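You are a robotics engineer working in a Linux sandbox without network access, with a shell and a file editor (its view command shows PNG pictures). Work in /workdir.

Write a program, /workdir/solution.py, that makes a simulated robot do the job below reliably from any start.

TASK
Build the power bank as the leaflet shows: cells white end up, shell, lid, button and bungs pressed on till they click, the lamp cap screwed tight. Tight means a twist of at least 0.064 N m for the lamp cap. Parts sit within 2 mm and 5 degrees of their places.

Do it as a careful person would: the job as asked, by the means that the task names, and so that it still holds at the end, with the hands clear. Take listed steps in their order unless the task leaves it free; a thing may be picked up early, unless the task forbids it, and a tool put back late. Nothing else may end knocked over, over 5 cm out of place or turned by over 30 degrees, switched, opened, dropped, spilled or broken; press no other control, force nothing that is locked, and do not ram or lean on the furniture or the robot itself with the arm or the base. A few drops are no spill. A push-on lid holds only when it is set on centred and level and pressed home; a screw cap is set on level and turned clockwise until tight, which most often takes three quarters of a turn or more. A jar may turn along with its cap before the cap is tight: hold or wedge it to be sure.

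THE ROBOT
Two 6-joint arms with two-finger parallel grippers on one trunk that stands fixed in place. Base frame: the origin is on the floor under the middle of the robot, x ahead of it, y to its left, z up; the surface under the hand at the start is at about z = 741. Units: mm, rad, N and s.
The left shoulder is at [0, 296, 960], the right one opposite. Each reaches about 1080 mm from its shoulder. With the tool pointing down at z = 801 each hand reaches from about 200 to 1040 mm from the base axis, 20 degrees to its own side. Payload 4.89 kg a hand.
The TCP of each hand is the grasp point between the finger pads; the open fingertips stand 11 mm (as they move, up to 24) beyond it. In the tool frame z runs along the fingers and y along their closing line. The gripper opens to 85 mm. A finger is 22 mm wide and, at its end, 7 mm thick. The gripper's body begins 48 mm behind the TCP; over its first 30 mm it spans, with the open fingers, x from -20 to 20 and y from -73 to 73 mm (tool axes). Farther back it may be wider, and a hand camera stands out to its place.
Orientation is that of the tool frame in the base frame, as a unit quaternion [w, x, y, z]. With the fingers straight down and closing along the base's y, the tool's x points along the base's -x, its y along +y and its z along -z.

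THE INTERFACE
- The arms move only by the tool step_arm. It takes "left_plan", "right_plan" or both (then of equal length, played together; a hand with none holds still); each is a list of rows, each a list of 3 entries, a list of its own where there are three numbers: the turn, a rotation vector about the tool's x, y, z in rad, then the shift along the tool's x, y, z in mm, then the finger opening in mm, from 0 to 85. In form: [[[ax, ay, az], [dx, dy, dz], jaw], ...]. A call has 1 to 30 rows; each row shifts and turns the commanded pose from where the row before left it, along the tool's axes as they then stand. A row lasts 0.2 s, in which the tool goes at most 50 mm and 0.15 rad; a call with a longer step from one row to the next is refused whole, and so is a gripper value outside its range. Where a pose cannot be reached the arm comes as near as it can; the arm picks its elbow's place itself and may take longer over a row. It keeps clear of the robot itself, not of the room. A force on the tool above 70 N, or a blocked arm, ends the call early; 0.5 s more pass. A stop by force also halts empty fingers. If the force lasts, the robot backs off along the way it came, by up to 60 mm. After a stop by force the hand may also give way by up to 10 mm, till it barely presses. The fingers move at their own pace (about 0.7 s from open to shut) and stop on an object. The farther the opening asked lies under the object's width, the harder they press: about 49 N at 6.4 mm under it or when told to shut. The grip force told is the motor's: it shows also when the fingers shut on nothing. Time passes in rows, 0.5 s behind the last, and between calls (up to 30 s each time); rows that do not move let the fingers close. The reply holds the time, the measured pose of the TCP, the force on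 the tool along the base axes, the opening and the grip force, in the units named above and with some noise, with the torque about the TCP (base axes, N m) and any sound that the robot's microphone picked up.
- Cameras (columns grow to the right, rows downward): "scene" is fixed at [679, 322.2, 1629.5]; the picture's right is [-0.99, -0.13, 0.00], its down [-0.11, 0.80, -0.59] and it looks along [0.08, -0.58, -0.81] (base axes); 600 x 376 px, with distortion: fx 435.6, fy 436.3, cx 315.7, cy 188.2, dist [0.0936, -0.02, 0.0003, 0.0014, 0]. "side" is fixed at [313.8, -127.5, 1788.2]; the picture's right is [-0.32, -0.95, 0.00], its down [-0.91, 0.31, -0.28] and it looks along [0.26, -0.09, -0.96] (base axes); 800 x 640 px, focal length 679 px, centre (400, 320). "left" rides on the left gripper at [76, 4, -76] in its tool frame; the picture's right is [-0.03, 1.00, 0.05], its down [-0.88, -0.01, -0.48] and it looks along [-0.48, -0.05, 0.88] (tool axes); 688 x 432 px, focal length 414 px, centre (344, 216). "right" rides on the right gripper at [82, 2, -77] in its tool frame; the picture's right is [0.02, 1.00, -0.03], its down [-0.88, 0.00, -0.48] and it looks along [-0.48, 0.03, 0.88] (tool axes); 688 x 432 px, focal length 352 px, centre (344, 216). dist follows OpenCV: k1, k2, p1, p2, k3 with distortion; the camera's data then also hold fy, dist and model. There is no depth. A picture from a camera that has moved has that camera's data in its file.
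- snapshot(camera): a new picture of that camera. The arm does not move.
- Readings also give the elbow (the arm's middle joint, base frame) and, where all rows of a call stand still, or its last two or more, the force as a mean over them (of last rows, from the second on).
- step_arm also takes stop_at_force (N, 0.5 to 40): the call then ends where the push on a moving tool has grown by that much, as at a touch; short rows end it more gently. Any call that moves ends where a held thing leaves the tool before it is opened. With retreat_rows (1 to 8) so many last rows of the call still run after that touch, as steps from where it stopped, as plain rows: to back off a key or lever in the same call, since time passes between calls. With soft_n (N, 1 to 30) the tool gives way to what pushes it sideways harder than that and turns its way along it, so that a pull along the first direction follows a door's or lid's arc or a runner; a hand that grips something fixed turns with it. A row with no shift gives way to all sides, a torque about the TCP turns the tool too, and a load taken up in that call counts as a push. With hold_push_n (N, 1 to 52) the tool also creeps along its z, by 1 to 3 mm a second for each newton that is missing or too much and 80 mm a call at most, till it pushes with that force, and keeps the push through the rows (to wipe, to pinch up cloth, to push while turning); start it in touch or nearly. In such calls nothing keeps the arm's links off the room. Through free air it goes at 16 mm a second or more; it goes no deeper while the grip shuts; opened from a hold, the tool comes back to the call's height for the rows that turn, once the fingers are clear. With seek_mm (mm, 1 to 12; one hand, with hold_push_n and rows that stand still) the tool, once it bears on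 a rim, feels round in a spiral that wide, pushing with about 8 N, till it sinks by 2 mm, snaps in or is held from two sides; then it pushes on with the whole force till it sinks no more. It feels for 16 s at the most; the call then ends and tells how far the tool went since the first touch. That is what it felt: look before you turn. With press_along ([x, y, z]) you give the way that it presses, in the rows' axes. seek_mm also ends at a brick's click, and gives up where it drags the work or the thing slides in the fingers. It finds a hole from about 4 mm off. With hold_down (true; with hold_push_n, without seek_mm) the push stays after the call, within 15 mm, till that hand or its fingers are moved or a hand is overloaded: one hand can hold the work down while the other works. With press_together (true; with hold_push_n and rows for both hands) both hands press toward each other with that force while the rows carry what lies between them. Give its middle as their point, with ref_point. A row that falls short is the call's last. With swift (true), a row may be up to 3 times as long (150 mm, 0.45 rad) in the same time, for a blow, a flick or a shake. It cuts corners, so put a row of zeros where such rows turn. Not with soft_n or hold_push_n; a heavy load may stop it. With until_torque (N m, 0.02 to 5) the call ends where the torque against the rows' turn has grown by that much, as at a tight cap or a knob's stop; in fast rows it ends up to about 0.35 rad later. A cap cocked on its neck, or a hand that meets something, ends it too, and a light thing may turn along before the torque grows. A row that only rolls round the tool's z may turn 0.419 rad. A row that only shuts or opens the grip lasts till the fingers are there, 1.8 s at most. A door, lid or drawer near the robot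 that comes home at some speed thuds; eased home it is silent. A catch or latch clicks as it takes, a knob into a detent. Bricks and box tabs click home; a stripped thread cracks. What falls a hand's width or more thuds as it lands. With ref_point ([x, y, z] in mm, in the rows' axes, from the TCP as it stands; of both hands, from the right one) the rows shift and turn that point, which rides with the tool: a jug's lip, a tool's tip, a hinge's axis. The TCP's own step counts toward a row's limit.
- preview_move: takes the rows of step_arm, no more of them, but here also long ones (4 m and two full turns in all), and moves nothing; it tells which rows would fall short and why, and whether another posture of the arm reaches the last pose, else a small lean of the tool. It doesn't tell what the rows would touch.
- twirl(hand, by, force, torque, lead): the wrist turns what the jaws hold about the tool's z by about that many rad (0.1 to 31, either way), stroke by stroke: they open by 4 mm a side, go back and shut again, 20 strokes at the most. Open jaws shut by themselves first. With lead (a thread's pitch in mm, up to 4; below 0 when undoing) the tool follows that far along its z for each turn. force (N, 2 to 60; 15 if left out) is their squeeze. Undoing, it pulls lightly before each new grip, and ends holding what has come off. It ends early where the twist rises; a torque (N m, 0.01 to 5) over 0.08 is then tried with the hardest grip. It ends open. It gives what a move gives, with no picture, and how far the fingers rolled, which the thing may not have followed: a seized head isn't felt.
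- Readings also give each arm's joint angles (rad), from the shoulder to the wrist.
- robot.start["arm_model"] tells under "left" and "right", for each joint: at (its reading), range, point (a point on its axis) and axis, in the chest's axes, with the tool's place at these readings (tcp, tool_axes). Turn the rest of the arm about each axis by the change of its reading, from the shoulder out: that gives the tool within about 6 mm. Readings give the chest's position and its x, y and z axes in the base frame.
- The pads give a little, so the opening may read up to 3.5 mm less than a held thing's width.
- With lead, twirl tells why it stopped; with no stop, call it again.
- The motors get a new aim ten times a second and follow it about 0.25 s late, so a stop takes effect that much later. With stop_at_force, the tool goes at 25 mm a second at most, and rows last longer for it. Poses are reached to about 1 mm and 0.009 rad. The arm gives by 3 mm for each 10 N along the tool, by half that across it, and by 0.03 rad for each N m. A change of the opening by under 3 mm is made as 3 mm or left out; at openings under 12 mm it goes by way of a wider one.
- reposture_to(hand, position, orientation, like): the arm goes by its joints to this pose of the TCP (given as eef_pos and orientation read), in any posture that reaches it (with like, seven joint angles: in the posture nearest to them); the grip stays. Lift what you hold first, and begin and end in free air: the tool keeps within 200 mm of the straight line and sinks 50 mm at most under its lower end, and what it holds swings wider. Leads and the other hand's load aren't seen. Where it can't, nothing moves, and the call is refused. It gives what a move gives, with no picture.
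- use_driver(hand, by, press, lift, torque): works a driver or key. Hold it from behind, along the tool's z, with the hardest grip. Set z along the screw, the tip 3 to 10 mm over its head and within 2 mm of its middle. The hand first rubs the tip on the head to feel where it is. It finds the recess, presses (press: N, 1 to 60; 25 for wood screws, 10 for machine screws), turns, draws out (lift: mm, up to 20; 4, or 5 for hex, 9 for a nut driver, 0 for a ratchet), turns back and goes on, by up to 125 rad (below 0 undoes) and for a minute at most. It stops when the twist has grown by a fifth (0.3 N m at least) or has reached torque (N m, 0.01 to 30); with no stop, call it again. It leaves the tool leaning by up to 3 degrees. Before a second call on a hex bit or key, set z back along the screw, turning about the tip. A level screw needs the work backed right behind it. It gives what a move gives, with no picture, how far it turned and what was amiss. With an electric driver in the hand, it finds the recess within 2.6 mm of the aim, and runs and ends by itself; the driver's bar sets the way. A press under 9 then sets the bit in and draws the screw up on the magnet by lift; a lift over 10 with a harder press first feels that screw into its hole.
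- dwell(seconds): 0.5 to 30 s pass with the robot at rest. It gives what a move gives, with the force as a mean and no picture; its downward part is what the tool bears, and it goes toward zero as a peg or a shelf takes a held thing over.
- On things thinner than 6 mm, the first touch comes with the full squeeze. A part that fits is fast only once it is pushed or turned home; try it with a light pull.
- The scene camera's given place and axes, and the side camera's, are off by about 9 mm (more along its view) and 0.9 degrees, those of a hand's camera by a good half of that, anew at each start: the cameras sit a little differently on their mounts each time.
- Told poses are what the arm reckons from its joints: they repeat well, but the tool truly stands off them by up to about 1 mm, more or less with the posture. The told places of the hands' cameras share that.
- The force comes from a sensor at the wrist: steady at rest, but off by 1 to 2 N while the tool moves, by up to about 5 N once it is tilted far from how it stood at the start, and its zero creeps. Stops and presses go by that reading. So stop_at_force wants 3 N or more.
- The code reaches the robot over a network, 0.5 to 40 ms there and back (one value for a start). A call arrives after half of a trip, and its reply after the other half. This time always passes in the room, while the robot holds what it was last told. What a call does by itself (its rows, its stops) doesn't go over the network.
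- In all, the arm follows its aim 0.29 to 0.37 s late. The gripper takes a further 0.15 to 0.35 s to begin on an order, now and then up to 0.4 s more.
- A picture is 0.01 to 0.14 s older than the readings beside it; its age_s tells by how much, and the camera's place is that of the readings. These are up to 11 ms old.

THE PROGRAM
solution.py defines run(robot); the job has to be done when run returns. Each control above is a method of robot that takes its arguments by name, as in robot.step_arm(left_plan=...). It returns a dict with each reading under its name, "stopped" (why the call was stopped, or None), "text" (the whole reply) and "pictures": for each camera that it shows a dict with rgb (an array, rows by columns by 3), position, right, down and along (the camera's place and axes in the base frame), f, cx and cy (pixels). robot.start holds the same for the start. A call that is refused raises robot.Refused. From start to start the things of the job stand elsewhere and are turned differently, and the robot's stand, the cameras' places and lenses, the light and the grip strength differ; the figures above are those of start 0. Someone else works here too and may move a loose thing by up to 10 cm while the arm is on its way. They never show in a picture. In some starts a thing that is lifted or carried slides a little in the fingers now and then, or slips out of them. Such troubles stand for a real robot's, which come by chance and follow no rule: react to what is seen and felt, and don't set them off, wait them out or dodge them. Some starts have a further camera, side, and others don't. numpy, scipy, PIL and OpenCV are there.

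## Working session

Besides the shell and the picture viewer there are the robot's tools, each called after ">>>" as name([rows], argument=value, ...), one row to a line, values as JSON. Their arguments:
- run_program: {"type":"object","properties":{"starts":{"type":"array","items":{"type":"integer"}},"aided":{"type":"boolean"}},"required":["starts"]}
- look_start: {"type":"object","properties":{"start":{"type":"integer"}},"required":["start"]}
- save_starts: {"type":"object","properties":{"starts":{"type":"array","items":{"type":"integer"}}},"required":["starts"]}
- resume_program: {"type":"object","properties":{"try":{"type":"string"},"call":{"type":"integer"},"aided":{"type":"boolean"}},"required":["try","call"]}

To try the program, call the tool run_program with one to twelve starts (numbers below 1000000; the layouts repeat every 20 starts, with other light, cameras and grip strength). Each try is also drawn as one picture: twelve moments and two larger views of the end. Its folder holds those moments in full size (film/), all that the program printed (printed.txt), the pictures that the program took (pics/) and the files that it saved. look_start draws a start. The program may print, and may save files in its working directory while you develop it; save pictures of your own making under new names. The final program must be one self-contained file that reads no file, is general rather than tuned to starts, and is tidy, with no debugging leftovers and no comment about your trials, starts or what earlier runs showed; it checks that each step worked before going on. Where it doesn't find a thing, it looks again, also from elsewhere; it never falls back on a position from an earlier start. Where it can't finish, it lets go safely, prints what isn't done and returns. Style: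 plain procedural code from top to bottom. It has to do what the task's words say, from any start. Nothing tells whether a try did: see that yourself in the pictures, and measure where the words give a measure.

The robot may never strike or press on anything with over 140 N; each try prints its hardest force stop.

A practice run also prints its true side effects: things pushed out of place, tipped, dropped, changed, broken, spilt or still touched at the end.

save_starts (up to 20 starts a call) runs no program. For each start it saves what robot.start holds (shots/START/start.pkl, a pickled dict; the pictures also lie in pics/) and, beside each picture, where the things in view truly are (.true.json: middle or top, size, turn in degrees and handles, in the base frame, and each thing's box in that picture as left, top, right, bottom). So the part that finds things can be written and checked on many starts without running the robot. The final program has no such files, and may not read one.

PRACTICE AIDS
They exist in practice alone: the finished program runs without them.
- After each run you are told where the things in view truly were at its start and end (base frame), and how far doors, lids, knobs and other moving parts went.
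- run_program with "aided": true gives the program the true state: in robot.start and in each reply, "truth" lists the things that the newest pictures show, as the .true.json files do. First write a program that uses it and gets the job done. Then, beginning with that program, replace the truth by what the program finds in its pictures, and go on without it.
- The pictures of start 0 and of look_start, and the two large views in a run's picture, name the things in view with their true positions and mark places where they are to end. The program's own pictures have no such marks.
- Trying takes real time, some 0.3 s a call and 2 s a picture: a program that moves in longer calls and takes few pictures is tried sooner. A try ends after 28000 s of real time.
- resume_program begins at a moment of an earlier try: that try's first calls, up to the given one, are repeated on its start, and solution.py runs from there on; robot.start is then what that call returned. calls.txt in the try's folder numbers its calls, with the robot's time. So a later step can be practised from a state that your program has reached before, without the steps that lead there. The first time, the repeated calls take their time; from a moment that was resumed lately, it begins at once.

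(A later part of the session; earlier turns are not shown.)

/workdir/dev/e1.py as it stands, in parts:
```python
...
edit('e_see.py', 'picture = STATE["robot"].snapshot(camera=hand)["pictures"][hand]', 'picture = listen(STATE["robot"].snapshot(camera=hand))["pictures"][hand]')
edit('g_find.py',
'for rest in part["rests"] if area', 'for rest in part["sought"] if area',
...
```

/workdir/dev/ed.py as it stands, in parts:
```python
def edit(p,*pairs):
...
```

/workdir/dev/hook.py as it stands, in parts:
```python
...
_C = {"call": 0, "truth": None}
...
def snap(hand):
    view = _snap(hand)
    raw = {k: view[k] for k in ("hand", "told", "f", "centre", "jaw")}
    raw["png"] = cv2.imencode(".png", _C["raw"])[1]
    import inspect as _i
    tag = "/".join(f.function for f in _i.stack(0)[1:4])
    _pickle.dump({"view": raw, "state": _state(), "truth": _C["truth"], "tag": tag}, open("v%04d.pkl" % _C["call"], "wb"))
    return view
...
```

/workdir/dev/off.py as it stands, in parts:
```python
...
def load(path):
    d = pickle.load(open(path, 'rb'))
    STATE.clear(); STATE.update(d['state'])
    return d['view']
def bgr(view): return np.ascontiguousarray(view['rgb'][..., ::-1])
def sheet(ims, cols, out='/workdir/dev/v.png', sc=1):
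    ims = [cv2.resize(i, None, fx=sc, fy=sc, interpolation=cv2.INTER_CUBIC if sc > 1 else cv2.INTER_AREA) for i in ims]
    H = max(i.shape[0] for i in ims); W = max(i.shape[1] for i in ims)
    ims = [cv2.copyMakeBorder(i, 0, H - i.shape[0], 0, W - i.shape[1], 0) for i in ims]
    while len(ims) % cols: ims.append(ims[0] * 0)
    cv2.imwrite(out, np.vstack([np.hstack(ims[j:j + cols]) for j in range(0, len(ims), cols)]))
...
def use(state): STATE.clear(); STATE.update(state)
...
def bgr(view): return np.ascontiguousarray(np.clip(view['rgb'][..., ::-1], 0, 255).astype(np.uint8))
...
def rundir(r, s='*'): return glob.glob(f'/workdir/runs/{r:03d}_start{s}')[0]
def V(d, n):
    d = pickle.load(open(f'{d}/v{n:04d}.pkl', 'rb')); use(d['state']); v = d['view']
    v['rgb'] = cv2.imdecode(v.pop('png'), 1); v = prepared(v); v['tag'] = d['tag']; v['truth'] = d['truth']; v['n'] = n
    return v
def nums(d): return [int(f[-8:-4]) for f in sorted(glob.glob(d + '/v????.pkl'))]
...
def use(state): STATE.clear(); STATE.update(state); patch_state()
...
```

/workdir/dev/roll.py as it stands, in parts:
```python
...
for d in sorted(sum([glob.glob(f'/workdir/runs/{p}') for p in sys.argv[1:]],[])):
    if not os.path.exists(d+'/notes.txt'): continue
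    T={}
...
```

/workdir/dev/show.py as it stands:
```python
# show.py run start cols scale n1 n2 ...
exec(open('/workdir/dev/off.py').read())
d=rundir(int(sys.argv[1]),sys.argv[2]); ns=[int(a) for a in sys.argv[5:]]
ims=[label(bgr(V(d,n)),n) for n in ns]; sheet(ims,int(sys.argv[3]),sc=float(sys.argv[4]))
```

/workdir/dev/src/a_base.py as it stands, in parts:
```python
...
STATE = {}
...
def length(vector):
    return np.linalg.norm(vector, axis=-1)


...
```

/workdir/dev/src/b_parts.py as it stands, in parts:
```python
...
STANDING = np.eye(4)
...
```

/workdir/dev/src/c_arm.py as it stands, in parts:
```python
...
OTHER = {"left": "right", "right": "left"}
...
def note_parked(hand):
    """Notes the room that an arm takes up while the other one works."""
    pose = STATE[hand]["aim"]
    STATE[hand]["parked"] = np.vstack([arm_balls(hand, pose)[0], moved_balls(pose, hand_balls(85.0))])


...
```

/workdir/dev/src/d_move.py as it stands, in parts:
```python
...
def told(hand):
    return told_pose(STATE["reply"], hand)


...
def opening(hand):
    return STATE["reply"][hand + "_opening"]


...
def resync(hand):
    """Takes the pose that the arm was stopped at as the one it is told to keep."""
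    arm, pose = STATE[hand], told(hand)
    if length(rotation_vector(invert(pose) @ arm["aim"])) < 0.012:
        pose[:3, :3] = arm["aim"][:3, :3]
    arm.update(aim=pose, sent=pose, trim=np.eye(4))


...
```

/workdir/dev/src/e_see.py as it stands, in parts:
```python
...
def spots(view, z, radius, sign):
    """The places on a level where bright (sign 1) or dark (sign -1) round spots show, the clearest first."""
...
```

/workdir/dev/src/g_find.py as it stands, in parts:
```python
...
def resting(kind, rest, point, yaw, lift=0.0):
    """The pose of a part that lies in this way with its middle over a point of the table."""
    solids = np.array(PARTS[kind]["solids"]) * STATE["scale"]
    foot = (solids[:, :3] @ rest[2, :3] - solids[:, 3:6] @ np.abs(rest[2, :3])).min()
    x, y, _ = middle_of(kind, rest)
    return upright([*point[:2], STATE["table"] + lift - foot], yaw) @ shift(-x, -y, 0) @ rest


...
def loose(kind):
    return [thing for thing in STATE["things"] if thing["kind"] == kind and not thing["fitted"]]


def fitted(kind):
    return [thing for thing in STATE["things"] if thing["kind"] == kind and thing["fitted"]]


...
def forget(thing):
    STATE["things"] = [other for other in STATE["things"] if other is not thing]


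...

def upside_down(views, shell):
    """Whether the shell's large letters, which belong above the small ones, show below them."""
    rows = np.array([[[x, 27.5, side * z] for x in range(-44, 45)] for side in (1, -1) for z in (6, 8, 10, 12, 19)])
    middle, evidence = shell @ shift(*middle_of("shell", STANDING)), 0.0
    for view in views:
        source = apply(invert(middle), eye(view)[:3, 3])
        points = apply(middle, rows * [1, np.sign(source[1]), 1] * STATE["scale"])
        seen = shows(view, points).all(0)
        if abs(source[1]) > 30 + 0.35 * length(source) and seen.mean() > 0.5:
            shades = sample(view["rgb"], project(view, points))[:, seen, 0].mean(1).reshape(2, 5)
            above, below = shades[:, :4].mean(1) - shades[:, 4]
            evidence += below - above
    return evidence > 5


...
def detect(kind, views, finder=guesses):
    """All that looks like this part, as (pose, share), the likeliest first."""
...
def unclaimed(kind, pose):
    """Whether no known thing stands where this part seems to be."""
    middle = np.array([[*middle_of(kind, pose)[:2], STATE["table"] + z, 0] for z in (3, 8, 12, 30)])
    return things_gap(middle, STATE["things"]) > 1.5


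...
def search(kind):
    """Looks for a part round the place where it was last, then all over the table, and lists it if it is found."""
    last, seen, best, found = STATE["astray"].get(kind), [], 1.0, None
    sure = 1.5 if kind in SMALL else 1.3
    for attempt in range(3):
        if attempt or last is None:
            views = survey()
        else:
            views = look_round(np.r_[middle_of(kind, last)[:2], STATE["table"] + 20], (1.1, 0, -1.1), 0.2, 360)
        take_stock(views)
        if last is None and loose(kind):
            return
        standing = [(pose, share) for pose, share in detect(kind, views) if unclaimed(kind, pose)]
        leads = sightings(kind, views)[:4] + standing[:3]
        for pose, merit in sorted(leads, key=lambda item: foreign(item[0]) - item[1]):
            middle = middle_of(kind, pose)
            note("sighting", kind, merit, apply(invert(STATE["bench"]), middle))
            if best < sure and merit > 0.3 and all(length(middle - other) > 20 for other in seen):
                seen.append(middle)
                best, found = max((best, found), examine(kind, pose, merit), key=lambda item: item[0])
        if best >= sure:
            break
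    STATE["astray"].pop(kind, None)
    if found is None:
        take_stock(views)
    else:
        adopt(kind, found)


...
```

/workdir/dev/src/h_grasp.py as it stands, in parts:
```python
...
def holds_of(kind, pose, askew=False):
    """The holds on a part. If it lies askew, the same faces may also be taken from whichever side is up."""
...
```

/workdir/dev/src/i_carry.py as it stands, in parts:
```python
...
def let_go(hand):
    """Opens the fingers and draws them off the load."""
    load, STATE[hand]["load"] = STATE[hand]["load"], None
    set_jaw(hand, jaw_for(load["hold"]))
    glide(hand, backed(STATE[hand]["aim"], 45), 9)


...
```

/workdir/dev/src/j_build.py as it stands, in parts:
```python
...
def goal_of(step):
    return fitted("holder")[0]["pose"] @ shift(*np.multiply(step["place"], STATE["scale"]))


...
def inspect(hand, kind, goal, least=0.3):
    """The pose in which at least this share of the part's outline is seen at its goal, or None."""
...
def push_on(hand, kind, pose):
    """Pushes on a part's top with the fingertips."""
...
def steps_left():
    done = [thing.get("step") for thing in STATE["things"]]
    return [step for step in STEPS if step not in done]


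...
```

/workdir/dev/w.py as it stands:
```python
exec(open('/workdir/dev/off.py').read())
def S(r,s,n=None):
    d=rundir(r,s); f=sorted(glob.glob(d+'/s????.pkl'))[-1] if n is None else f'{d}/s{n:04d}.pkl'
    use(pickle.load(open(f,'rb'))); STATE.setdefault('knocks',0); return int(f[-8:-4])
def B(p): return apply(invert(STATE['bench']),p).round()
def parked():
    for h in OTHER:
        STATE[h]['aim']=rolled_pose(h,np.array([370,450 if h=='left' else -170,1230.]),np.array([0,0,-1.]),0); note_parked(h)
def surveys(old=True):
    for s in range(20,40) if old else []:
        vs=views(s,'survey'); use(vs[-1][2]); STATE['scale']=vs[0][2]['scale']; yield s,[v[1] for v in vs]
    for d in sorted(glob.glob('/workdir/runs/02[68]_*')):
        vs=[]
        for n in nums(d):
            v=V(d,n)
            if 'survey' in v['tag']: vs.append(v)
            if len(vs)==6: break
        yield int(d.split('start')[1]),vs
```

```bash
cd /workdir/dev; nproc; cat > g9.py <<'E'
exec(open('/workdir/dev/w.py').read())
from multiprocessing import Pool
cv2.setNumThreads(1)
def pairs(kind, view):
    scale=STATE['scale']
    points = spots(view, STATE['table'] + 4 + 73 * scale, 3.5 * scale, -1)
    for i, j in zip(*np.nonzero(np.triu(np.abs(length(points[:, None] - points) - 24 * scale) < 7))):
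        x, y, _ = points[j] - points[i]
        yield resting(kind, STANDING, (points[i] + points[j]) / 2, np.arctan2(x, -y), 4)
def one(a):
    d,first=a
    vs=[]
    for n in nums(d):
        if n<first: continue
        v=V(d,n)
        if 'survey' in v['tag']: vs.append(v)
        elif vs: break
        if len(vs)==6: break
    if first: p=np.array([431,-183,745.])
    else:
        use(pickle.load(open(sorted(glob.glob(d+'/s????.pkl'))[0],'rb'))); p=loose('board')[0]['pose'][:3,3]
    t=time.time()
    f=detect('board',vs,pairs)
    return d[-12:],round(time.time()-t),[(int(length((q[:3,3]-p)[:2])),round(float(s),2)) for q,s in f[:5]]
jobs=[(d,0) for d in sorted(glob.glob('/workdir/runs/04[479]_*'))]+[(rundir(55,200),n) for n in (488,500,512,524)]
with Pool(4) as p:
    for r in p.imap(one,jobs): print(*r)
E
time python3 g9.py
```

```text
2
044_start117 29 [(0, 0.81), (657, 0.71), (514, 0.67), (587, 0.67), (566, 0.67)]
044_start123 27 [(0, 1.0), (572, 0.75), (579, 0.67), (567, 0.67), (254, 0.65)]
044_start128 28 [(0, 0.97), (700, 0.73), (575, 0.71), (612, 0.71), (639, 0.71)]
044_start132 30 [(529, 0.79), (0, 0.77), (529, 0.75), (528, 0.75), (531, 0.75)]
044_start133 38 [(0, 1.0), (696, 0.58), (603, 0.54), (611, 0.54), (676, 0.54)]
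044_start135 35 [(0, 1.0), (329, 0.67), (504, 0.58), (546, 0.58), (591, 0.58)]
044_start138 39 [(0, 0.96), (614, 0.75), (693, 0.68), (138, 0.67), (625, 0.67)]
044_start139 37 [(0, 0.84), (357, 0.75), (354, 0.75), (696, 0.73), (350, 0.71)]
044_start140 36 [(0, 1.0), (578, 0.75), (582, 0.75), (661, 0.71), (671, 0.67)]
044_start141 39 [(0, 0.91), (552, 0.75), (187, 0.71), (171, 0.67), (624, 0.62)]
044_start154 41 [(0, 0.78), (516, 0.73), (508, 0.67), (606, 0.67), (664, 0.67)]
044_start156 35 [(0, 1.0), (190, 0.71), (476, 0.67), (373, 0.67), (587, 0.67)]
047_start162 33 [(0, 0.88), (557, 0.67), (678, 0.67), (397, 0.58), (558, 0.58)]
047_start164 39 [(0, 0.98), (583, 0.62), (178, 0.58), (175, 0.56), (378, 0.54)]
047_start165 37 [(0, 0.97), (552, 0.89), (546, 0.89), (443, 0.81), (350, 0.71)]
047_start166 42 [(0, 0.84), (631, 0.75), (639, 0.75), (604, 0.71), (624, 0.71)]
047_start167 40 [(0, 0.98), (486, 0.79), (583, 0.71), (609, 0.71), (130, 0.71)]
047_start169 37 [(0, 0.94), (695, 0.71), (726, 0.67), (680, 0.62), (736, 0.6)]
047_start170 43 [(0, 1.0), (645, 0.67), (657, 0.67), (187, 0.6), (182, 0.57)]
047_start171 33 [(492, 0.75), (595, 0.71), (350, 0.59), (241, 0.56), (269, 0.54)]
049_start180 38 [(0, 0.98), (313, 0.71), (580, 0.71), (569, 0.67), (576, 0.67)]
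049_start181 38 [(0, 0.96), (405, 0.75), (400, 0.71), (402, 0.67), (266, 0.58)]
049_start183 37 [(0, 0.73), (588, 0.73), (574, 0.67), (573, 0.67), (573, 0.67)]
049_start187 41 [(0, 1.0), (597, 0.78), (590, 0.75), (576, 0.75), (584, 0.71)]
049_start188 35 [(0, 0.98), (464, 0.71), (576, 0.71), (439, 0.65), (575, 0.58)]
049_start191 36 [(0, 0.97), (498, 0.75), (329, 0.71), (345, 0.67), (349, 0.62)]
049_start193 38 [(0, 0.85), (614, 0.75), (707, 0.71), (671, 0.67), (597, 0.67)]
049_start197 32 [(435, 0.73), (0, 0.68), (605, 0.67), (625, 0.67), (646, 0.67)]
055_start200 38 [(513, 0.79), (506, 0.75), (550, 0.71), (527, 0.71), (502, 0.71)]
055_start200 36 [(0, 1.0), (641, 0.79), (548, 0.79), (467, 0.79), (574, 0.75)]
055_start200 30 [(0, 1.0), (534, 0.71), (749, 0.67), (780, 0.67), (48, 0.67)]
055_start200 34 [(0, 0.85), (703, 0.75), (582, 0.71), (676, 0.71), (631, 0.67)]
real	4m55.163s
user	9m29.689s
sys	0m1.295s
```

```bash
cd /workdir/dev; python3 - <<'E'
from ed import edit
edit('g_find.py','''def upside_down(views, shell):''','''def port_pairs(kind, view):
    """The poses at which a picture seems to show the two ports of the standing board."""
    points = spots(view, STATE["table"] + 4 + 73 * STATE["scale"], 3.5 * STATE["scale"], -1)
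    for i, j in zip(*np.nonzero(np.triu(np.abs(length(points[:, None] - points) - 24 * STATE["scale"]) < 7))):
        x, y, _ = points[j] - points[i]
        yield resting(kind, STANDING, (points[i] + points[j]) / 2, np.arctan2(x, -y), 4)


def upside_down(views, shell):''',
'''        standing = [(pose, share) for pose, share in detect(kind, views) if unclaimed(kind, pose)]
''','''        finder = port_pairs if kind == "board" else guesses
        standing = [(pose, share) for pose, share in detect(kind, views, finder) if unclaimed(kind, pose)]
''')
E
cat > g7.py <<'E'
# plate seen inside the shell
exec(open('/workdir/dev/w.py').read())
out=[]; ims=[]
for d in sorted(glob.glob('/workdir/runs/04[479]_*')+glob.glob('/workdir/runs/053_*')):
    for l in open(d+'/notes.txt'):
        if 'SEEN shell' in l:
            N=nums(d); i=N.index(int(l.split()[0])); vs=[V(d,n) for n in N[i-1:i+1]]
            close_looks=lambda *a: vs; note=lambda *a: out.append([a[2],*a[3][:3]])
            inspect('right','plate',fitted('plate')[0]['pose'])
            if out[-1][0]<.85: print(d,N[i],out[-1]); ims+=[bgr(v) for v in vs]
sheet(ims,2,sc=.7)
E
python3 g7.py
```

```text
/workdir/runs/049_start181 492 [np.float64(0.8376068376068376), np.float64(-0.5), np.float64(0.0), np.float64(-1.1)]
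/workdir/runs/049_start193 552 [np.float64(0.8232758620689655), np.float64(-1.1), np.float64(0.1), np.float64(-1.1)]
/workdir/runs/053_start209 438 [np.float64(0.1826086956521739), np.float64(1.6), np.float64(-0.1), np.float64(-5.1)]
```

View /workdir/dev/v.png

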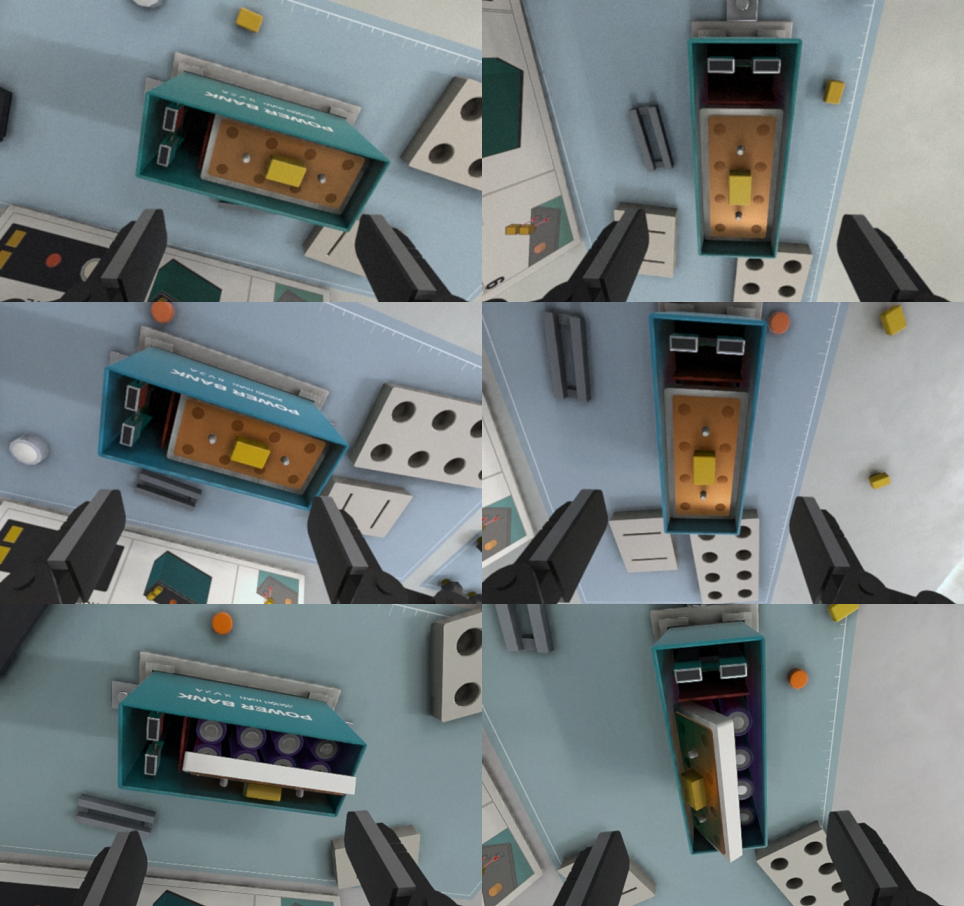

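```bash
cd /workdir/runs/053_start209; cat printed.txt; awk '$1>=395' notes.txt | cut -c1-150 | head -60; awk '$1>=418 && $1<=437' log.txt | cut -c1-260; cat /workdir/dev/tr.py
```

```text
the power bank is built
396 in hand 0.53 0.7 [ 0.   0.2  0.2 -0. ] SLID
406 down 0 0 11.48 None
409 in hand 0.57 0.63 [ 0.  -0.1 -0.1 -0. ] 
414 down 0 0 11.38 None
418 down 0 1 11.78 None
429 down 0 -1 0.73 None
430 press 14 [0.9, -0.9, 13.5] [ 0.   0.2 -0.7] []
431 press 22 [0.3, 0.1, 20.0] [-0.4 -0.4 -0.9] ['snap']
432 press 3 [3.3, -0.6, 2.0] [0.3 0.  0.2] ['snap']
432 in -0.68
438 SEEN shell 0.64 [ 0.2  0.2 -0.5  0.   0.   0.1]
442 lid right 0 0 cost 4.79 share 0.93 [-0.3 -0.1 -0.   0.   0.  -0. ] z -0.33
453 last look 0.88
454 grip 0.27 [0.0, 0.1, 0.7]
457 in hand 0.74 0.73 [-0.   0.2  0.2  0. ] 
459 down 0 0 15.88 None
462 in hand 0.63 0.65 [-0.  -0.  -0.9  0. ] 
464 down 0 0 14.07 None
469 down 0 1 5.72 None
474 down 0 -1 5.32 None
477 down 1 0 5.42 None
480 down -1 0 6.63 None
483 in hand 0.48 0.51 [-0.   0.7 -1.8 -0. ] SLID
485 down 0 0 4.2 None
492 down 1 1 4.3 None
495 down -1 -1 3.6 None
500 down 1 -1 7.31 None
510 down -1 1 3.09 None
511 press 14 [0.2, 0.3, 13.6] [ 0.   0.1 -1. ] []
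512 press 22 [-0.1, 3.4, 20.3] [ 0.   0.1 -1. ] ['snap']
513 press 3 [-0.2, 0.8, 3.3] [ 0.4 -0.1  0.1] ['snap']
513 in 1.18
519 SEEN lid 0.96 [ 0.6 -0.  -0.2  0.   0.  -0.4]
523 button right 0 0 cost 2.08 share 1.0 [ 0.1  0.3 -0.3  0.   0.   0. ] z -0.26
529 last look 1.0
530 grip 0.07 [0.1, 0.3, 0.6]
533 in hand 0.94 1.0 [-0.   0.1  0.   0. ] 
536 down 0 0 4.35 None
539 in hand 0.89 0.94 [ 0.   0.2  0.  -0. ] 
541 down 0 0 3.24 None
551 down 0 1 4.55 None
554 down 0 -1 0.93 None
555 press 14 [-0.8, 1.1, 13.5] [ 0.  -0.1 -0.3] []
556 press 22 [-2.5, 1.5, 22.2] [ 0.2  0.3 -0.3] []
557 press 28 [0.5, 0.1, 26.6] [-0.3 -0.1 -1. ] ['snap']
558 press 3 [-0.1, 0.4, 2.6] [0.3 0.  0.1] ['snap']
558 in -0.57
564 SEEN button 0.78 [-0.4 -0.6 -0.3  0.   0.  -0.2]
566 free 4 [0.   0.35]
570 cap right 0.25 0 cost 4.03 share 1.0 [ 0.4 -0.3 -0.   0.   0.   0. ] z -0.08
575 last look 0.75
576 grip 0.14 [0.4, 1.0, 0.6]
580 in hand 0.8 0.45 [-0.   0.2  0.5  0. ] 
589 down 0 0 -0.49 None
596 cap right 0 0 cost 0.76 share 0.96 [-0.   0.2 -0.3  0.   0.   0. ] z -0.34
601 last look 0.82
602 grip 0.14 [0.2, 0.3, 0.4]
605 in hand 0.93 0.49 [-0.   0.2  0.   0. ] 
614 down 0 0 -0.75 None
615 twirl 17.42 the twist at the wrist rose to the torque asked for []
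418 step_ r {'stop_at_force': 10} 742.6 [630.6, -237.5, 850.8] F [0.5, -0.1, 0.7] M [-0.01, -0.01, 0.04] o 55.0 45.4 stopped in row 30 (right hand): the force on the tool changed by as much as was asked; the commanded pose now lies on the row's line, as far al
419 step_ r  746.0 [630.3, -237.9, 917.7] F [0.1, 0.0, -1.2] M [-0.02, -0.02, 0.01] o 55.0 45.8 
420 step_ r {'stop_at_force': 8} 746.8 [633.6, -238.0, 914.9] F [0.0, 0.3, -0.5] M [-0.04, -0.01, 0.01] o 55.0 46.2 
421 step_ r  747.6 [633.9, -237.8, 914.9] F [-0.1, 0.1, -0.6] M [0.0, -0.01, 0.02] o 55.0 46.2 
422 step_ r  748.5 [633.2, -236.9, 915.9] F [0.0, 0.2, -0.5] M [-0.03, -0.01, 0.02] o 55.0 45.5 
423 step_ r  749.3 [634.1, -237.5, 915.4] F [-0.2, 0.1, -0.7] M [-0.01, -0.03, 0.02] o 55.0 45.5 
424 step_ r  750.1 [634.1, -237.5, 915.4] F [0.2, 0.2, -0.8] M [-0.02, 0.02, 0.02] o 55.0 45.6 
425 step_ r  750.9 [632.7, -237.6, 916.4] F [0.4, 0.0, -0.6] M [-0.01, 0.03, 0.03] o 55.0 46.1 
426 step_ r  751.7 [633.8, -237.6, 915.9] F [-0.2, 0.3, -0.7] M [-0.04, -0.06, 0.03] o 55.0 46.3 
427 step_ r {'stop_at_force': 10} 758.3 [633.1, -237.6, 879.9] F [0.6, 0.2, -0.6] M [-0.02, -0.06, 0.02] o 55.0 45.9 
428 step_ r {'stop_at_force': 10} 764.9 [632.8, -237.4, 843.7] F [2.1, 0.0, -0.5] M [-0.05, -0.12, -0.01] o 55.0 45.8 
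429 step_ r {'stop_at_force': 10} 767.4 [632.7, -237.3, 839.8] F [1.1, 0.0, 3.3] M [-0.03, -0.25, 0.04] o 55.0 46.2 stopped in row 9 (right hand): the force on the tool changed by as much as was asked; the commanded pose now lies on the row's line, as far alon
430 step_ r {'hold_push_n': 14, 'press_along': [-0.0012107348006321864, -0.023209433305046455, 0.9997298916841995]} 769.2 [632.7, -237.1, 839.1] F [0.9, -0.9, 13.5] M [-0.11, -0.26, 0.04] o 55.0 45.8 
431 step_ r {'hold_push_n': 22, 'press_along': [-0.001770690569322034, -0.009843839097247925, 0.9999499804923918]} 771.0 [632.3, -237.5, 838.2] F [0.3, 0.1, 20.0] M [-0.1, -0.43, 0.03] o 55.0 45.8 heard: snap
432 step_ r {'hold_push_n': 3, 'press_along': [-0.001770690569322034, -0.009843839097247925, 0.9999499804923918]} 772.8 [632.6, -237.5, 838.4] F [3.3, -0.6, 2.0] M [-0.07, -0.46, 0.03] o 55.0 45.9 
433 step_ r  774.0 [631.6, -236.8, 836.8] F [-0.2, 0.1, -0.2] M [-0.02, -0.05, 0.03] o 66.3 0.0 
434 step_ r  775.6 [632.5, -237.6, 881.8] F [0.1, 0.3, -0.8] M [-0.05, -0.01, 0.02] o 66.3 0.0 
435 step_ r  779.2 [633.7, -237.6, 906.5] F [0.3, -0.1, -0.3] M [0.02, 0.04, 0.03] o 85.0 0.2 
437 step_ r  783.0 [633.4, -237.3, 906.4] F [0.2, 0.1, -0.1] M [-0.02, 0.01, 0.03] o 85.0 0.0 
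# tr.py run start [from] : truth heights of the assembly at each picture
exec(open('/workdir/dev/w.py').read())
d=rundir(int(sys.argv[1]),sys.argv[2]); last=None
for n in nums(d):
    D=pickle.load(open(f'{d}/v{n:04d}.pkl','rb')); use(D['state'])
    if not D['truth'] or 'bench' not in STATE or len(fitted('cell'))<8 or n<int((sys.argv[3:]or[0])[0]): continue
    out={}; cz=[]
    for t in D['truth']:
        p=apply(invert(STATE['bench']),t['centre'])
        if abs(p[0])<80 and abs(p[1])<30:
            if t['name']=='purple cell': cz.append(p[2])
            elif t['name'] in ('case shell','case lid','cell spacer','lamp cap','button cap'): out[NAMES[t['name']]]='%d..%d'%tuple(t['foot_top_z'])
    if cz: out['cells']='%.1f'%np.mean(cz)
    key={k:v for k,v in out.items() if last is None or last.get(k)!=v}
    if key: print(n,D['tag'].split('/')[1],*[f'{k} {v}' for k,v in key.items()])
    last={**(last or {}),**out}
```

```bash
cd /workdir/runs; for d in 051_start209 052_start209; do echo == $d; cat $d/printed.txt | head -60; cut -c1-230 $d/log.txt | head -30; done
```

```text
== 051_start209
{'right_eef_pos': [633.4, -237.0, 880.6], 'right_force': [0.0, 0.3, -0.4], 'right_moment': [-0.04, -0.02, 0.03], 'stopped': None, 'heard': None}
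{'name': 'fibre divider', 'centre': [629.0, -274.0, 789.0], 'size': [2.0, 42.0, 62.0], 'yaw': 86.0, 'tilt': 4, 'foot_top_z': [758.0, 820.0]}
{'name': 'charging board', 'centre': [628.0, -295.0, 795.0], 'size': [8.0, 42.0, 73.0], 'yaw': 86.0, 'tilt': 4, 'foot_top_z': [758.0, 831.0]}
{'name': 'cell spacer', 'centre': [634.0, -220.0, 823.0], 'size': [99.0, 49.0, 16.0], 'yaw': -95.0, 'tilt': 0, 'foot_top_z': [815.0, 831.0]}
{'name': 'contact plate', 'centre': [634.0, -220.0, 830.0], 'size': [92.0, 40.0, 10.0], 'yaw': -94.0, 'tilt': 0, 'foot_top_z': [825.0, 835.0]}
{'name': 'case shell', 'centre': [633.0, -237.0, 840.0], 'size': [140.0, 55.0, 80.0], 'yaw': 86.0, 'tilt': 0, 'foot_top_z': [800.0, 880.0]}
== 052_start209
{'right_eef_pos': [633.1, -237.2, 840.0], 'right_force': [-0.3, 0.3, 0.7], 'right_moment': [-0.03, -0.01, 0.03], 'stopped': "stopped in row 9 (right hand): the force on the tool changed by as much as was asked; the commanded pose now lies on the row's line, as far along as the tool got", 'heard': None}
{'name': 'fibre divider', 'centre': [629.0, -273.0, 789.0], 'size': [2.0, 42.0, 62.0], 'yaw': 86.0, 'tilt': 4, 'foot_top_z': [758.0, 820.0]}
{'name': 'charging board', 'centre': [628.0, -295.0, 795.0], 'size': [8.0, 42.0, 73.0], 'yaw': 86.0, 'tilt': 4, 'foot_top_z': [758.0, 831.0]}
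{'name': 'cell spacer', 'centre': [634.0, -220.0, 823.0], 'size': [99.0, 49.0, 16.0], 'yaw': -94.0, 'tilt': 0, 'foot_top_z': [815.0, 831.0]}
{'name': 'contact plate', 'centre': [634.0, -219.0, 830.0], 'size': [92.0, 40.0, 10.0], 'yaw': -94.0, 'tilt': 0, 'foot_top_z': [825.0, 835.0]}
{'name': 'case shell', 'centre': [633.0, -237.0, 800.0], 'size': [140.0, 55.0, 80.0], 'yaw': 86.0, 'tilt': 0, 'foot_top_z': [760.0, 839.0]}cut: 051_start209/log.txt: No such file or directory
cut: 052_start209/log.txt: No such file or directory
```

```bash
cd /workdir/runs/053_start209; awk '$1>=360 && $1<=396' notes.txt | cut -c1-150; awk '$1>=404 && $1<=418' log.txt | cut -c1-150; cd /workdir/dev; python3 - <<'E'
exec(open('/workdir/dev/w.py').read())
d=rundir(53,209)
for n in nums(d):
    if 365<n<520:
        v=V(d,n); print(n,[(t['name'][:9],t['centre'],t['yaw'],t['tilt']) for t in v['truth'] if t['name'] in('cell spacer','contact plate','case shell')])
E
python3 show.py 53 209 2 0.9 396 409
```

```text
362 last look 0.95
363 grip 0.07 [0.3, 0.4, 0.4]
366 in hand 0.77 0.82 [ 0.   0.3 -0.2 -0. ] 
375 down 0 0 -1.16 None
381 SEEN plate 0.98 [ 0.5  0.4 -1.1  0.   0.   0.2]
385 shell right 0 0 cost 1.9 share 0.71 [-0.1  0.  -0.6  0.   0.  -0.2] z -0.44
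392 last look 0.72
393 grip 0.27 [0.1, 0.0, 0.9]
396 in hand 0.53 0.7 [ 0.   0.2  0.2 -0. ] SLID
404 step_ r  689.7 [632.7, -237.4, 915.9] F [0.1, 0.3, -0.6] M [-0.03, -0.01, 0.03] o 55.0 45.2 
405 step_ r {'stop_at_force': 10} 696.3 [631.8, -237.9, 879.4] F [0.9, 0.3, -0.1] M [-0.05, 0.02, 0.02] o 55.0 46.4 
406 step_ r {'stop_at_force': 10} 702.8 [631.5, -237.5, 850.5] F [0.3, 0.3, 1.2] M [-0.09, -0.03, 0.03] o 55.0 45.9 stopped in row 29 (right hand): th
407 step_ r  706.2 [631.2, -237.6, 918.8] F [0.1, 0.2, -1.1] M [-0.02, 0.0, 0.02] o 55.0 46.4 
408 step_ r  708.2 [632.4, -237.9, 947.9] F [0.2, 0.1, -0.9] M [-0.03, 0.01, 0.02] o 55.0 45.6 
410 step_ r {'stop_at_force': 8} 710.4 [632.6, -237.9, 915.8] F [-0.3, 0.5, -0.2] M [-0.08, -0.05, 0.04] o 55.0 46.1 
411 step_ r  711.2 [633.4, -237.5, 915.4] F [0.1, 0.0, -0.2] M [-0.02, 0.01, 0.04] o 55.0 45.9 
412 step_ r  712.1 [633.3, -237.5, 915.5] F [0.2, 0.2, -0.1] M [-0.04, 0.01, 0.04] o 55.0 46.3 
413 step_ r {'stop_at_force': 10} 718.7 [631.9, -236.9, 880.2] F [0.7, -0.4, -0.5] M [0.0, -0.01, 0.02] o 55.0 46.2 
414 step_ r {'stop_at_force': 10} 725.3 [631.0, -236.4, 850.4] F [0.4, 0.0, 0.7] M [0.03, 0.0, 0.01] o 55.0 45.4 stopped in row 30 (right hand): the f
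415 step_ r  728.7 [631.1, -237.1, 919.2] F [-0.4, 0.2, -1.2] M [-0.04, -0.08, 0.02] o 55.0 46.1 
416 step_ r {'stop_at_force': 8} 729.5 [631.5, -237.9, 915.8] F [0.1, 0.3, -0.6] M [-0.05, -0.01, 0.04] o 55.0 45.6 
417 step_ r {'stop_at_force': 10} 736.1 [630.9, -237.7, 880.0] F [-0.1, 0.3, -0.5] M [-0.06, -0.08, 0.03] o 55.0 46.3 
418 step_ r {'stop_at_force': 10} 742.6 [630.6, -237.5, 850.8] F [0.5, -0.1, 0.7] M [-0.01, -0.01, 0.04] o 55.0 45.4 stopped in row 30 (right hand): t
366 [('cell spac', [633.0, -219.0, 823.0], -94.0, 0), ('contact p', [634.0, -220.0, 868.0], -94.0, 0), ('case shel', [757.0, -501.0, 786.0], -101.0, 0)]
379 [('cell spac', [633.0, -220.0, 823.0], -94.0, 0), ('contact p', [633.0, -220.0, 830.0], -94.0, 0), ('case shel', [757.0, -501.0, 786.0], -101.0, 0)]
381 [('cell spac', [633.0, -220.0, 823.0], -94.0, 0), ('contact p', [633.0, -220.0, 830.0], -94.0, 0), ('case shel', [757.0, -501.0, 786.0], -101.0, 0)]
383 [('cell spac', [633.0, -220.0, 823.0], -94.0, 0), ('contact p', [633.0, -220.0, 830.0], -94.0, 0), ('case shel', [757.0, -501.0, 786.0], -101.0, 0)]
385 [('cell spac', [633.0, -220.0, 823.0], -94.0, 0), ('contact p', [633.0, -220.0, 830.0], -94.0, 0), ('case shel', [757.0, -501.0, 786.0], -101.0, 0)]
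392 [('cell spac', [633.0, -220.0, 823.0], -94.0, 0), ('contact p', [633.0, -220.0, 830.0], -94.0, 0), ('case shel', [757.0, -501.0, 786.0], -101.0, 0)]
396 [('cell spac', [633.0, -220.0, 823.0], -94.0, 0), ('contact p', [633.0, -220.0, 830.0], -94.0, 0), ('case shel', [632.0, -237.0, 907.0], 86.0, 0)]
409 [('cell spac', [633.0, -220.0, 823.0], -94.0, 0), ('contact p', [633.0, -219.0, 830.0], -94.0, 0), ('case shel', [631.0, -237.0, 908.0], 86.0, 2)]
436 [('cell spac', [644.0, -220.0, 830.0], -94.0, 58), ('contact p', [651.0, -221.0, 833.0], -94.0, 58), ('case shel', [632.0, -237.0, 798.0], 86.0, 0)]
438 [('cell spac', [644.0, -220.0, 830.0], -94.0, 58), ('contact p', [651.0, -221.0, 833.0], -94.0, 58), ('case shel', [632.0, -237.0, 798.0], 86.0, 0)]
440 [('cell spac', [644.0, -220.0, 830.0], -94.0, 58), ('contact p', [651.0, -221.0, 833.0], -94.0, 58), ('case shel', [632.0, -237.0, 798.0], 86.0, 0)]
442 [('cell spac', [644.0, -220.0, 830.0], -94.0, 58), ('contact p', [651.0, -221.0, 833.0], -94.0, 58), ('case shel', [632.0, -237.0, 798.0], 86.0, 0)]
453 [('cell spac', [644.0, -220.0, 830.0], -94.0, 58), ('contact p', [651.0, -221.0, 833.0], -94.0, 58), ('case shel', [632.0, -237.0, 798.0], 86.0, 0)]
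457 [('cell spac', [644.0, -220.0, 830.0], -94.0, 58), ('contact p', [651.0, -221.0, 833.0], -94.0, 58), ('case shel', [632.0, -237.0, 798.0], 86.0, 0)]
462 [('cell spac', [644.0, -221.0, 830.0], -94.0, 55), ('contact p', [650.0, -221.0, 834.0], -94.0, 55), ('case shel', [632.0, -237.0, 798.0], 86.0, 0)]
483 [('cell spac', [634.0, -220.0, 823.0], -95.0, 0), ('contact p', [634.0, -221.0, 830.0], -94.0, 0), ('case shel', [632.0, -237.0, 798.0], 86.0, 0)]
517 [('cell spac', [634.0, -221.0, 823.0], -95.0, 0), ('contact p', [634.0, -221.0, 830.0], -94.0, 0), ('case shel', [632.0, -238.0, 798.0], 85.0, 0)]
519 [('cell spac', [634.0, -221.0, 823.0], -95.0, 0), ('contact p', [634.0, -221.0, 830.0], -94.0, 0), ('case shel', [632.0, -238.0, 798.0], 85.0, 0)]
```

View /workdir/dev/v.png

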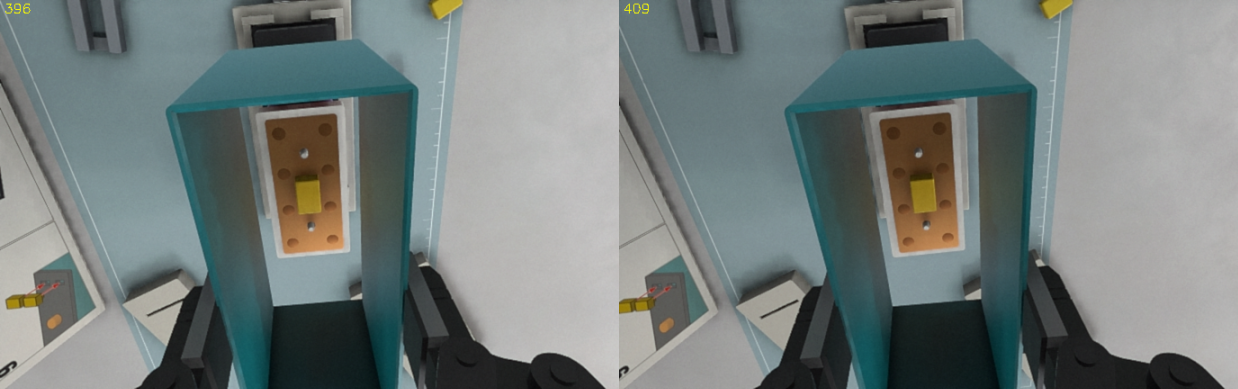

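```bash
cd /workdir/dev; grep -n "port_pairs" src/g_find.py | head -3; ls ../runs/053_start209/s0*.pkl | tail -8 | xargs -n1 basename | tr '\n' ' '
cat > t10.py <<'E'

def show_truth(tag):
    snap("right")
    print(tag, [(t['name'][:9], t['centre'], t['yaw'], t['tilt']) for t in _C["truth"] if t['name'] in ('cell spacer','contact plate','case shell','charging board')], [int(t['yaw']) for t in _C["truth"] if t['name']=='purple cell'])
def resumed():
    for h in OTHER:
        STATE[h]["aim"] = told(h); resync(h); STATE[h]["jaw"] = opening(h); STATE[h]["load"] = None
    note_parked("left")
    forget(loose("shell")[0])
    goal = goal_of(steps_left()[0]); STATE["sounds"] = []
    show_truth("before")
    STATE["right"]["load"] = {"hold": holds_of("shell", goal)[0]}
    let_go("right")
    show_truth("let go")
    push_on("right", "shell", goal)
    show_truth("pushed")
E
python3 - <<'E'
open('/workdir/dev/resume.py','w').write('\n_RESUME = (%d, %r)\n'%(429,open('/workdir/runs/053_start209/s0381.pkl','rb').read()))
E
./build.sh hook.py t10.py resume.py
for d in ../runs/04[479]_* ../runs/053_*; do awk '/ shell (right|left)/{s=""} / down /{s=s" "int($5)} /SEEN shell/{print s}' $d/notes.txt; done | tr '\n' ';'
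```

```text
138:def port_pairs(kind, view):
436:        finder = port_pairs if kind == "board" else guesses
s0381.pkl s0438.pkl s0519.pkl s0564.pkl s0592.pkl s0620.pkl s0645.pkl s0666.pkl  0; -1; 0; 0; 0; 0; 0; 1; 1; 0; 0; 0; 4 4 15 4 4 4 18 18 7 6; 11 11 11 0; -8; 0; 0; 0; 0; 1; 0; 0; 0; 11 10 11 0; 0; 0; 0; 0; 0; 11 11 11 0;
```

>>> resume_program(try="053_start209", call=429, aided=true)

```text
start 209: the program ran to its end; ended at 785 s after 12 calls; force stops 0; side effects: none; picture: runs/056_start209/film.png
truly, at the start (base frame, mm): purple cell middle [526.0, 116.0, 779.0], turned -6.0 degrees; purple cell middle [672.0, -9.0, 779.0], turned -26.0 degrees; purple cell middle [521.0, 3.0, 783.0], turned 7.0 degrees; purple cell middle [559.0, 19.0, 783.0], turned 172.0 degrees; purple cell middle [537.0, -34.0, 783.0], turned 117.0 degrees; purple cell middle [575.0, -17.0, 783.0], turned -79.0 degrees; purple cell middle [496.0, -246.0, 779.0], turned 127.0 degrees; purple cell middle [561.0, -148.0, 779.0], turned -15.0 degrees; fibre divider middle [774.0, -43.0, 781.0], turned -71.0 degrees; charging board middle [789.0, -84.0, 787.0], turned -71.0 degrees; cell spacer middle [760.0, -345.0, 765.0], turned 92.0 degrees; contact plate middle [752.0, 60.0, 752.0], turned -115.0 degrees; case shell middle [757.0, -501.0, 786.0], turned -101.0 degrees; case lid middle [558.0, -409.0, 755.0], turned -40.0 degrees; lamp cap middle [845.0, -569.0, 754.0], turned 161.0 degrees; button cap middle [561.0, -255.0, 751.0], turned 115.0 degrees
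truly, at the end (base frame, mm): purple cell middle [644.0, -208.0, 791.0], turned -104.0 degrees; purple cell middle [622.0, -206.0, 791.0], turned 29.0 degrees; purple cell middle [618.0, -256.0, 791.0], turned 32.0 degrees; purple cell middle [620.0, -231.0, 791.0], turned -163.0 degrees; purple cell middle [640.0, -258.0, 791.0], turned 32.0 degrees; purple cell middle [642.0, -232.0, 791.0], turned -153.0 degrees; purple cell middle [646.0, -183.0, 791.0], turned 120.0 degrees; purple cell middle [623.0, -182.0, 791.0], turned -20.0 degrees; fibre divider middle [629.0, -274.0, 789.0], turned 86.0 degrees; charging board middle [628.0, -291.0, 795.0], turned 86.0 degrees; cell spacer middle [644.0, -220.0, 830.0], turned -94.0 degrees; contact plate middle [651.0, -221.0, 833.0], turned -94.0 degrees; case shell middle [632.0, -237.0, 798.0], turned 86.0 degrees; case lid middle [558.0, -409.0, 755.0], turned -40.0 degrees; lamp cap middle [845.0, -569.0, 754.0], turned 161.0 degrees; button cap middle [561.0, -255.0, 751.0], turned 115.0 degrees
before [('charging ', [628.0, -291.0, 795.0], 86.0, 2), ('cell spac', [645.0, -221.0, 830.0], -94.0, 59), ('contact p', [651.0, -221.0, 833.0], -94.0, 59), ('case shel', [632.0, -237.0, 800.0], 86.0, 1)] [-104, 29, 32, -163, 32, -154, 120, -20]
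let go [('charging ', [628.0, -291.0, 795.0], 86.0, 2), ('cell spac', [645.0, -220.0, 830.0], -94.0, 58), ('contact p', [651.0, -221.0, 833.0], -94.0, 58), ('case shel', [632.0, -237.0, 799.0], 86.0, 0)] [-104, 29, 32, -163, 32, -154, 120, -20]
pushed [('charging ', [628.0, -291.0, 795.0], 86.0, 2), ('cell spac', [644.0, -220.0, 830.0], -94.0, 58), ('contact p', [651.0, -221.0, 833.0], -94.0, 58), ('case shel', [632.0, -237.0, 798.0], 86.0, 0)] [-104, 29, 32, -163, 32, -153, 120, -20]
```

>>> resume_program(try="050_start209", call=458, aided=true)

```text
start 209: the program ran to its end; ended at 771 s after 13 calls; force stops 0; side effects: none; picture: runs/057_start209/film.png
truly, at the start (base frame, mm): purple cell middle [526.0, 116.0, 779.0], turned -6.0 degrees; purple cell middle [672.0, -9.0, 779.0], turned -26.0 degrees; purple cell middle [521.0, 3.0, 783.0], turned 7.0 degrees; purple cell middle [559.0, 19.0, 783.0], turned 172.0 degrees; purple cell middle [537.0, -34.0, 783.0], turned 117.0 degrees; purple cell middle [575.0, -17.0, 783.0], turned -79.0 degrees; purple cell middle [496.0, -246.0, 779.0], turned 127.0 degrees; purple cell middle [561.0, -148.0, 779.0], turned -15.0 degrees; fibre divider middle [774.0, -43.0, 781.0], turned -71.0 degrees; charging board middle [789.0, -84.0, 787.0], turned -71.0 degrees; cell spacer middle [760.0, -345.0, 765.0], turned 92.0 degrees; contact plate middle [752.0, 60.0, 752.0], turned -115.0 degrees; case shell middle [757.0, -501.0, 786.0], turned -101.0 degrees; case lid middle [558.0, -409.0, 755.0], turned -40.0 degrees; lamp cap middle [845.0, -569.0, 754.0], turned 161.0 degrees; button cap middle [561.0, -255.0, 751.0], turned 115.0 degrees
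truly, at the end (base frame, mm): purple cell middle [624.0, -181.0, 791.0], turned -20.0 degrees; fibre divider middle [629.0, -273.0, 789.0], turned 86.0 degrees; charging board middle [628.0, -295.0, 795.0], turned 86.0 degrees; cell spacer middle [634.0, -220.0, 823.0], turned -94.0 degrees; contact plate middle [634.0, -219.0, 830.0], turned -94.0 degrees; case shell middle [632.0, -237.0, 798.0], turned 86.0 degrees; case lid middle [558.0, -409.0, 755.0], turned -40.0 degrees; lamp cap middle [845.0, -569.0, 754.0], turned 161.0 degrees; button cap middle [561.0, -255.0, 751.0], turned 115.0 degrees; port bung middle [528.0, -302.0, 753.0], turned 115.0 degrees; port bung middle [422.0, -605.0, 753.0], turned 84.0 degrees; case bottom middle [632.0, -237.0, 761.0], turned -94.0 degrees; plate rest middle [750.0, -345.0, 752.0], turned -103.0 degrees; board stand middle [782.0, -65.0, 754.0], turned -71.0 degrees; cell stand middle [548.0, -7.0, 754.0], turned -67.0 degrees; leaflet middle [929.0, -297.0, 876.0], turned -94.0 degrees
before [('charging ', [628.0, -295.0, 795.0], 86.0, 4), ('cell spac', [634.0, -220.0, 823.0], -94.0, 0), ('contact p', [634.0, -219.0, 830.0], -94.0, 0), ('case shel', [633.0, -237.0, 800.0], 86.0, 0)] [29, 32, -162, 123, -20]
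let go [('charging ', [628.0, -295.0, 795.0], 86.0, 4), ('cell spac', [634.0, -220.0, 823.0], -94.0, 0), ('contact p', [634.0, -219.0, 830.0], -94.0, 0), ('case shel', [633.0, -237.0, 799.0], 86.0, 0)] [29, 32, -162, 123, -20]
pushed [('charging ', [628.0, -295.0, 795.0], 86.0, 4), ('cell spac', [634.0, -220.0, 823.0], -94.0, 0), ('contact p', [634.0, -219.0, 830.0], -94.0, 0), ('case shel', [632.0, -237.0, 798.0], 86.0, 0)] [29, 33, -162, 123, -20]
```

```bash
cd /workdir/runs; for d in 047_start162 047_start165 047_start164 049_start187; do echo == $d; awk '/SEEN plate/{p=1} p{print} /SEEN shell/{exit}' $d/notes.txt | cut -c1-120; done; cat 057_start209/notes.txt
```

```text
== 047_start162
420 SEEN plate 0.93 [0.1 0.2 0.1 0.  0.  0.2]
422 free 96 [0.44 0.47 0.49 0.51]
426 shell right 1.1 0 cost 14.04 share 0.74 [-0.7 -0.   0.7  0.  -0.1  0. ] z 25.34
431 last look 0.27
432 grip -0.05 [1.4, 1.6, 1.0]
435 in hand 1.0 1.0 [ 0.   0.8 -1.3  0. ] 
438 down 0 0 -1.33 None
443 free 96 [0.48 0.55 0.65 0.76]
445 shell right -0.7 0 cost 6.33 share 0.69 [ 0.5 -1.5 -1.3  0.  -0.5 -0. ] z 25.36
450 last look 0.78
451 grip -0.05 [-0.8, 3.4, 0.6]
454 in hand 0.86 0.74 [-0.2  0.5 -0.6  0. ] 
462 down 0 0 -0.43 None
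469 shell right 0 0 cost 1.96 share 0.67 [ 0.2 -0.9 -0.  -0.  -0.   0. ] z -0.03
480 last look 0.51
481 grip -0.07 [0.4, 0.0, 0.4]
484 in hand 0.45 0.43 [-0.  -1.  -3.3  0. ] SLID
493 down 0 0 4.24 None
496 in hand 0.49 0.4 [ 0.  -0.3 -0.4  0. ] 
507 down 0 0 4.34 None
518 down 0 1 15.19 None
523 down 0 -1 4.44 None
535 down 1 0 4.34 None
545 down -1 0 4.13 None
548 in hand 0.59 0.6 [ 0.  -1.5 -3.  -0. ] SLID
552 down 0 0 18.15 None
563 down 1 1 18.15 None
568 down -1 -1 7.41 None
577 down 1 -1 6.17 snap
577 in 6.17
583 SEEN shell 0.67 [-0.4  0.7 -0.1  0.   0.   0.2]
== 047_start165
454 SEEN plate 0.98 [ 0.2  0.1 -0.7  0.   0.   0.4]
456 free 96 [0.   0.   0.03 0.04]
460 shell right 0 0 cost 0.81 share 0.91 [-0.4 -0.2 -0.1  0.   0.1  0. ] z 24.61
465 last look 0.94
466 grip -0.62 [0.1, -1.1, -0.5]
469 in hand 0.86 0.87 [ 0.   0.8 -1.4  0. ] SLID
473 down 0 0 0.54 None
478 free 96 [0.03 0.04 0.05 0.06]
480 shell right -0.9 5 cost 8.1 share 0.74 [-2.5 -0.  -1.6  0.  -0.6  0. ] z 25.69
489 last look 0.59
490 grip 0.13 [1.6, -3.5, -1.9]
493 in hand 0.68 0.64 [-0.6  0.6 -0.2  0. ] 
495 down 0 0 -0.66 None
502 shell right 0 0 cost 2.23 share 0.77 [-0.9 -0.6 -0.4  0.  -0.   0.2] z -0.4
512 last look 0.69
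513 grip 0.3 [0.1, -1.1, 0.0]
516 in hand 0.7 0.78 [ 0.   0.8 12.  -0. ] SLID
523 down 0 0 -8.76 None
524 press 14 [-0.1, -0.7, 12.1] [-0.46  0.14 -4.97] ['snap']
525 press 3 [-0.6, -1.2, 3.3] [0.2 0.  0.1] ['snap']
525 in -13.8
531 SEEN shell 0.74 [ 0.2 -0.5 -0.5  0.   0.  -0.1]
== 047_start164
412 SEEN plate 0.98 [ 0.8 -0.5 -0.9  0.   0.  -0. ]
416 shell right -0.2 0 cost 3.36 share 0.83 [-0.2 -0.8 -1.7  0.   0.   0. ] z -0.68
427 last look 0.74
428 grip -0.4 [-2.0, 0.2, 3.3]
432 in hand 0.53 0.59 [-0.  -0.  -0.4 -0. ] SLID
442 down 0 0 11.9 None
445 in hand 0.53 0.53 [ 0. -0. -0. -0.] 
455 down 0 0 11.9 None
459 down 0 1 11.9 None
465 down 0 -1 0.86 None
466 press 14 [0.1, -5.4, 14.1] [ 0.  -0.5 -0.4] []
467 press 22 [1.1, -3.8, 20.4] [-0.4 -0.1 -0.2] []
468 press 28 [1.9, -4.8, 28.1] [ 0.  -0.5 -1.1] ['snap']
469 press 3 [2.3, -5.2, 2.7] [0.2 0.1 0.2] ['snap']
469 in -0.6
475 SEEN shell 0.69 [ 0.4  0.3 -0.6 -0.   0.  -0. ]
== 049_start187
663 SEEN plate 0.98 [-0.1  0.2  0.   0.   0.  -0.2]
667 shell right 0 0 cost 2.25 share 0.81 [-0.7 -0.8 -0.6  0.   0.   0.4] z -0.34
672 last look 0.7
673 grip -0.16 [-0.2, -0.4, 1.0]
676 in hand 0.46 0.77 [ 0.  -0.1  0.   0. ] SLID
686 down 0 0 11.82 None
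689 in hand 0.58 0.76 [ 0.  -0.1  0.1 -0. ] 
699 down 0 0 10.09 None
705 down 0 1 11.61 None
716 down 0 -1 0.38 None
717 press 14 [-1.8, -1.1, 13.7] [-0.2  0.1 -0.4] []
718 press 22 [0.4, -1.5, 20.6] [-0.4 -0.3 -0.6] ['snap']
719 press 3 [-1.8, -2.2, 2.4] [0.  0.  0.2] ['snap']
719 in -0.48
725 SEEN shell 0.63 [ 0.1  0.4 -0.3  0.   0.   0. ]
438 press 14 [-0.3, 0.6, 15.6] [-0.3  0.  -1.2] []
439 press 22 [-0.9, -1.2, 22.2] [-0.1 -0.1 -1.3] ['snap']
440 press 3 [-0.3, -0.1, 4.6] [0.  0.2 0.9] ['snap']
```

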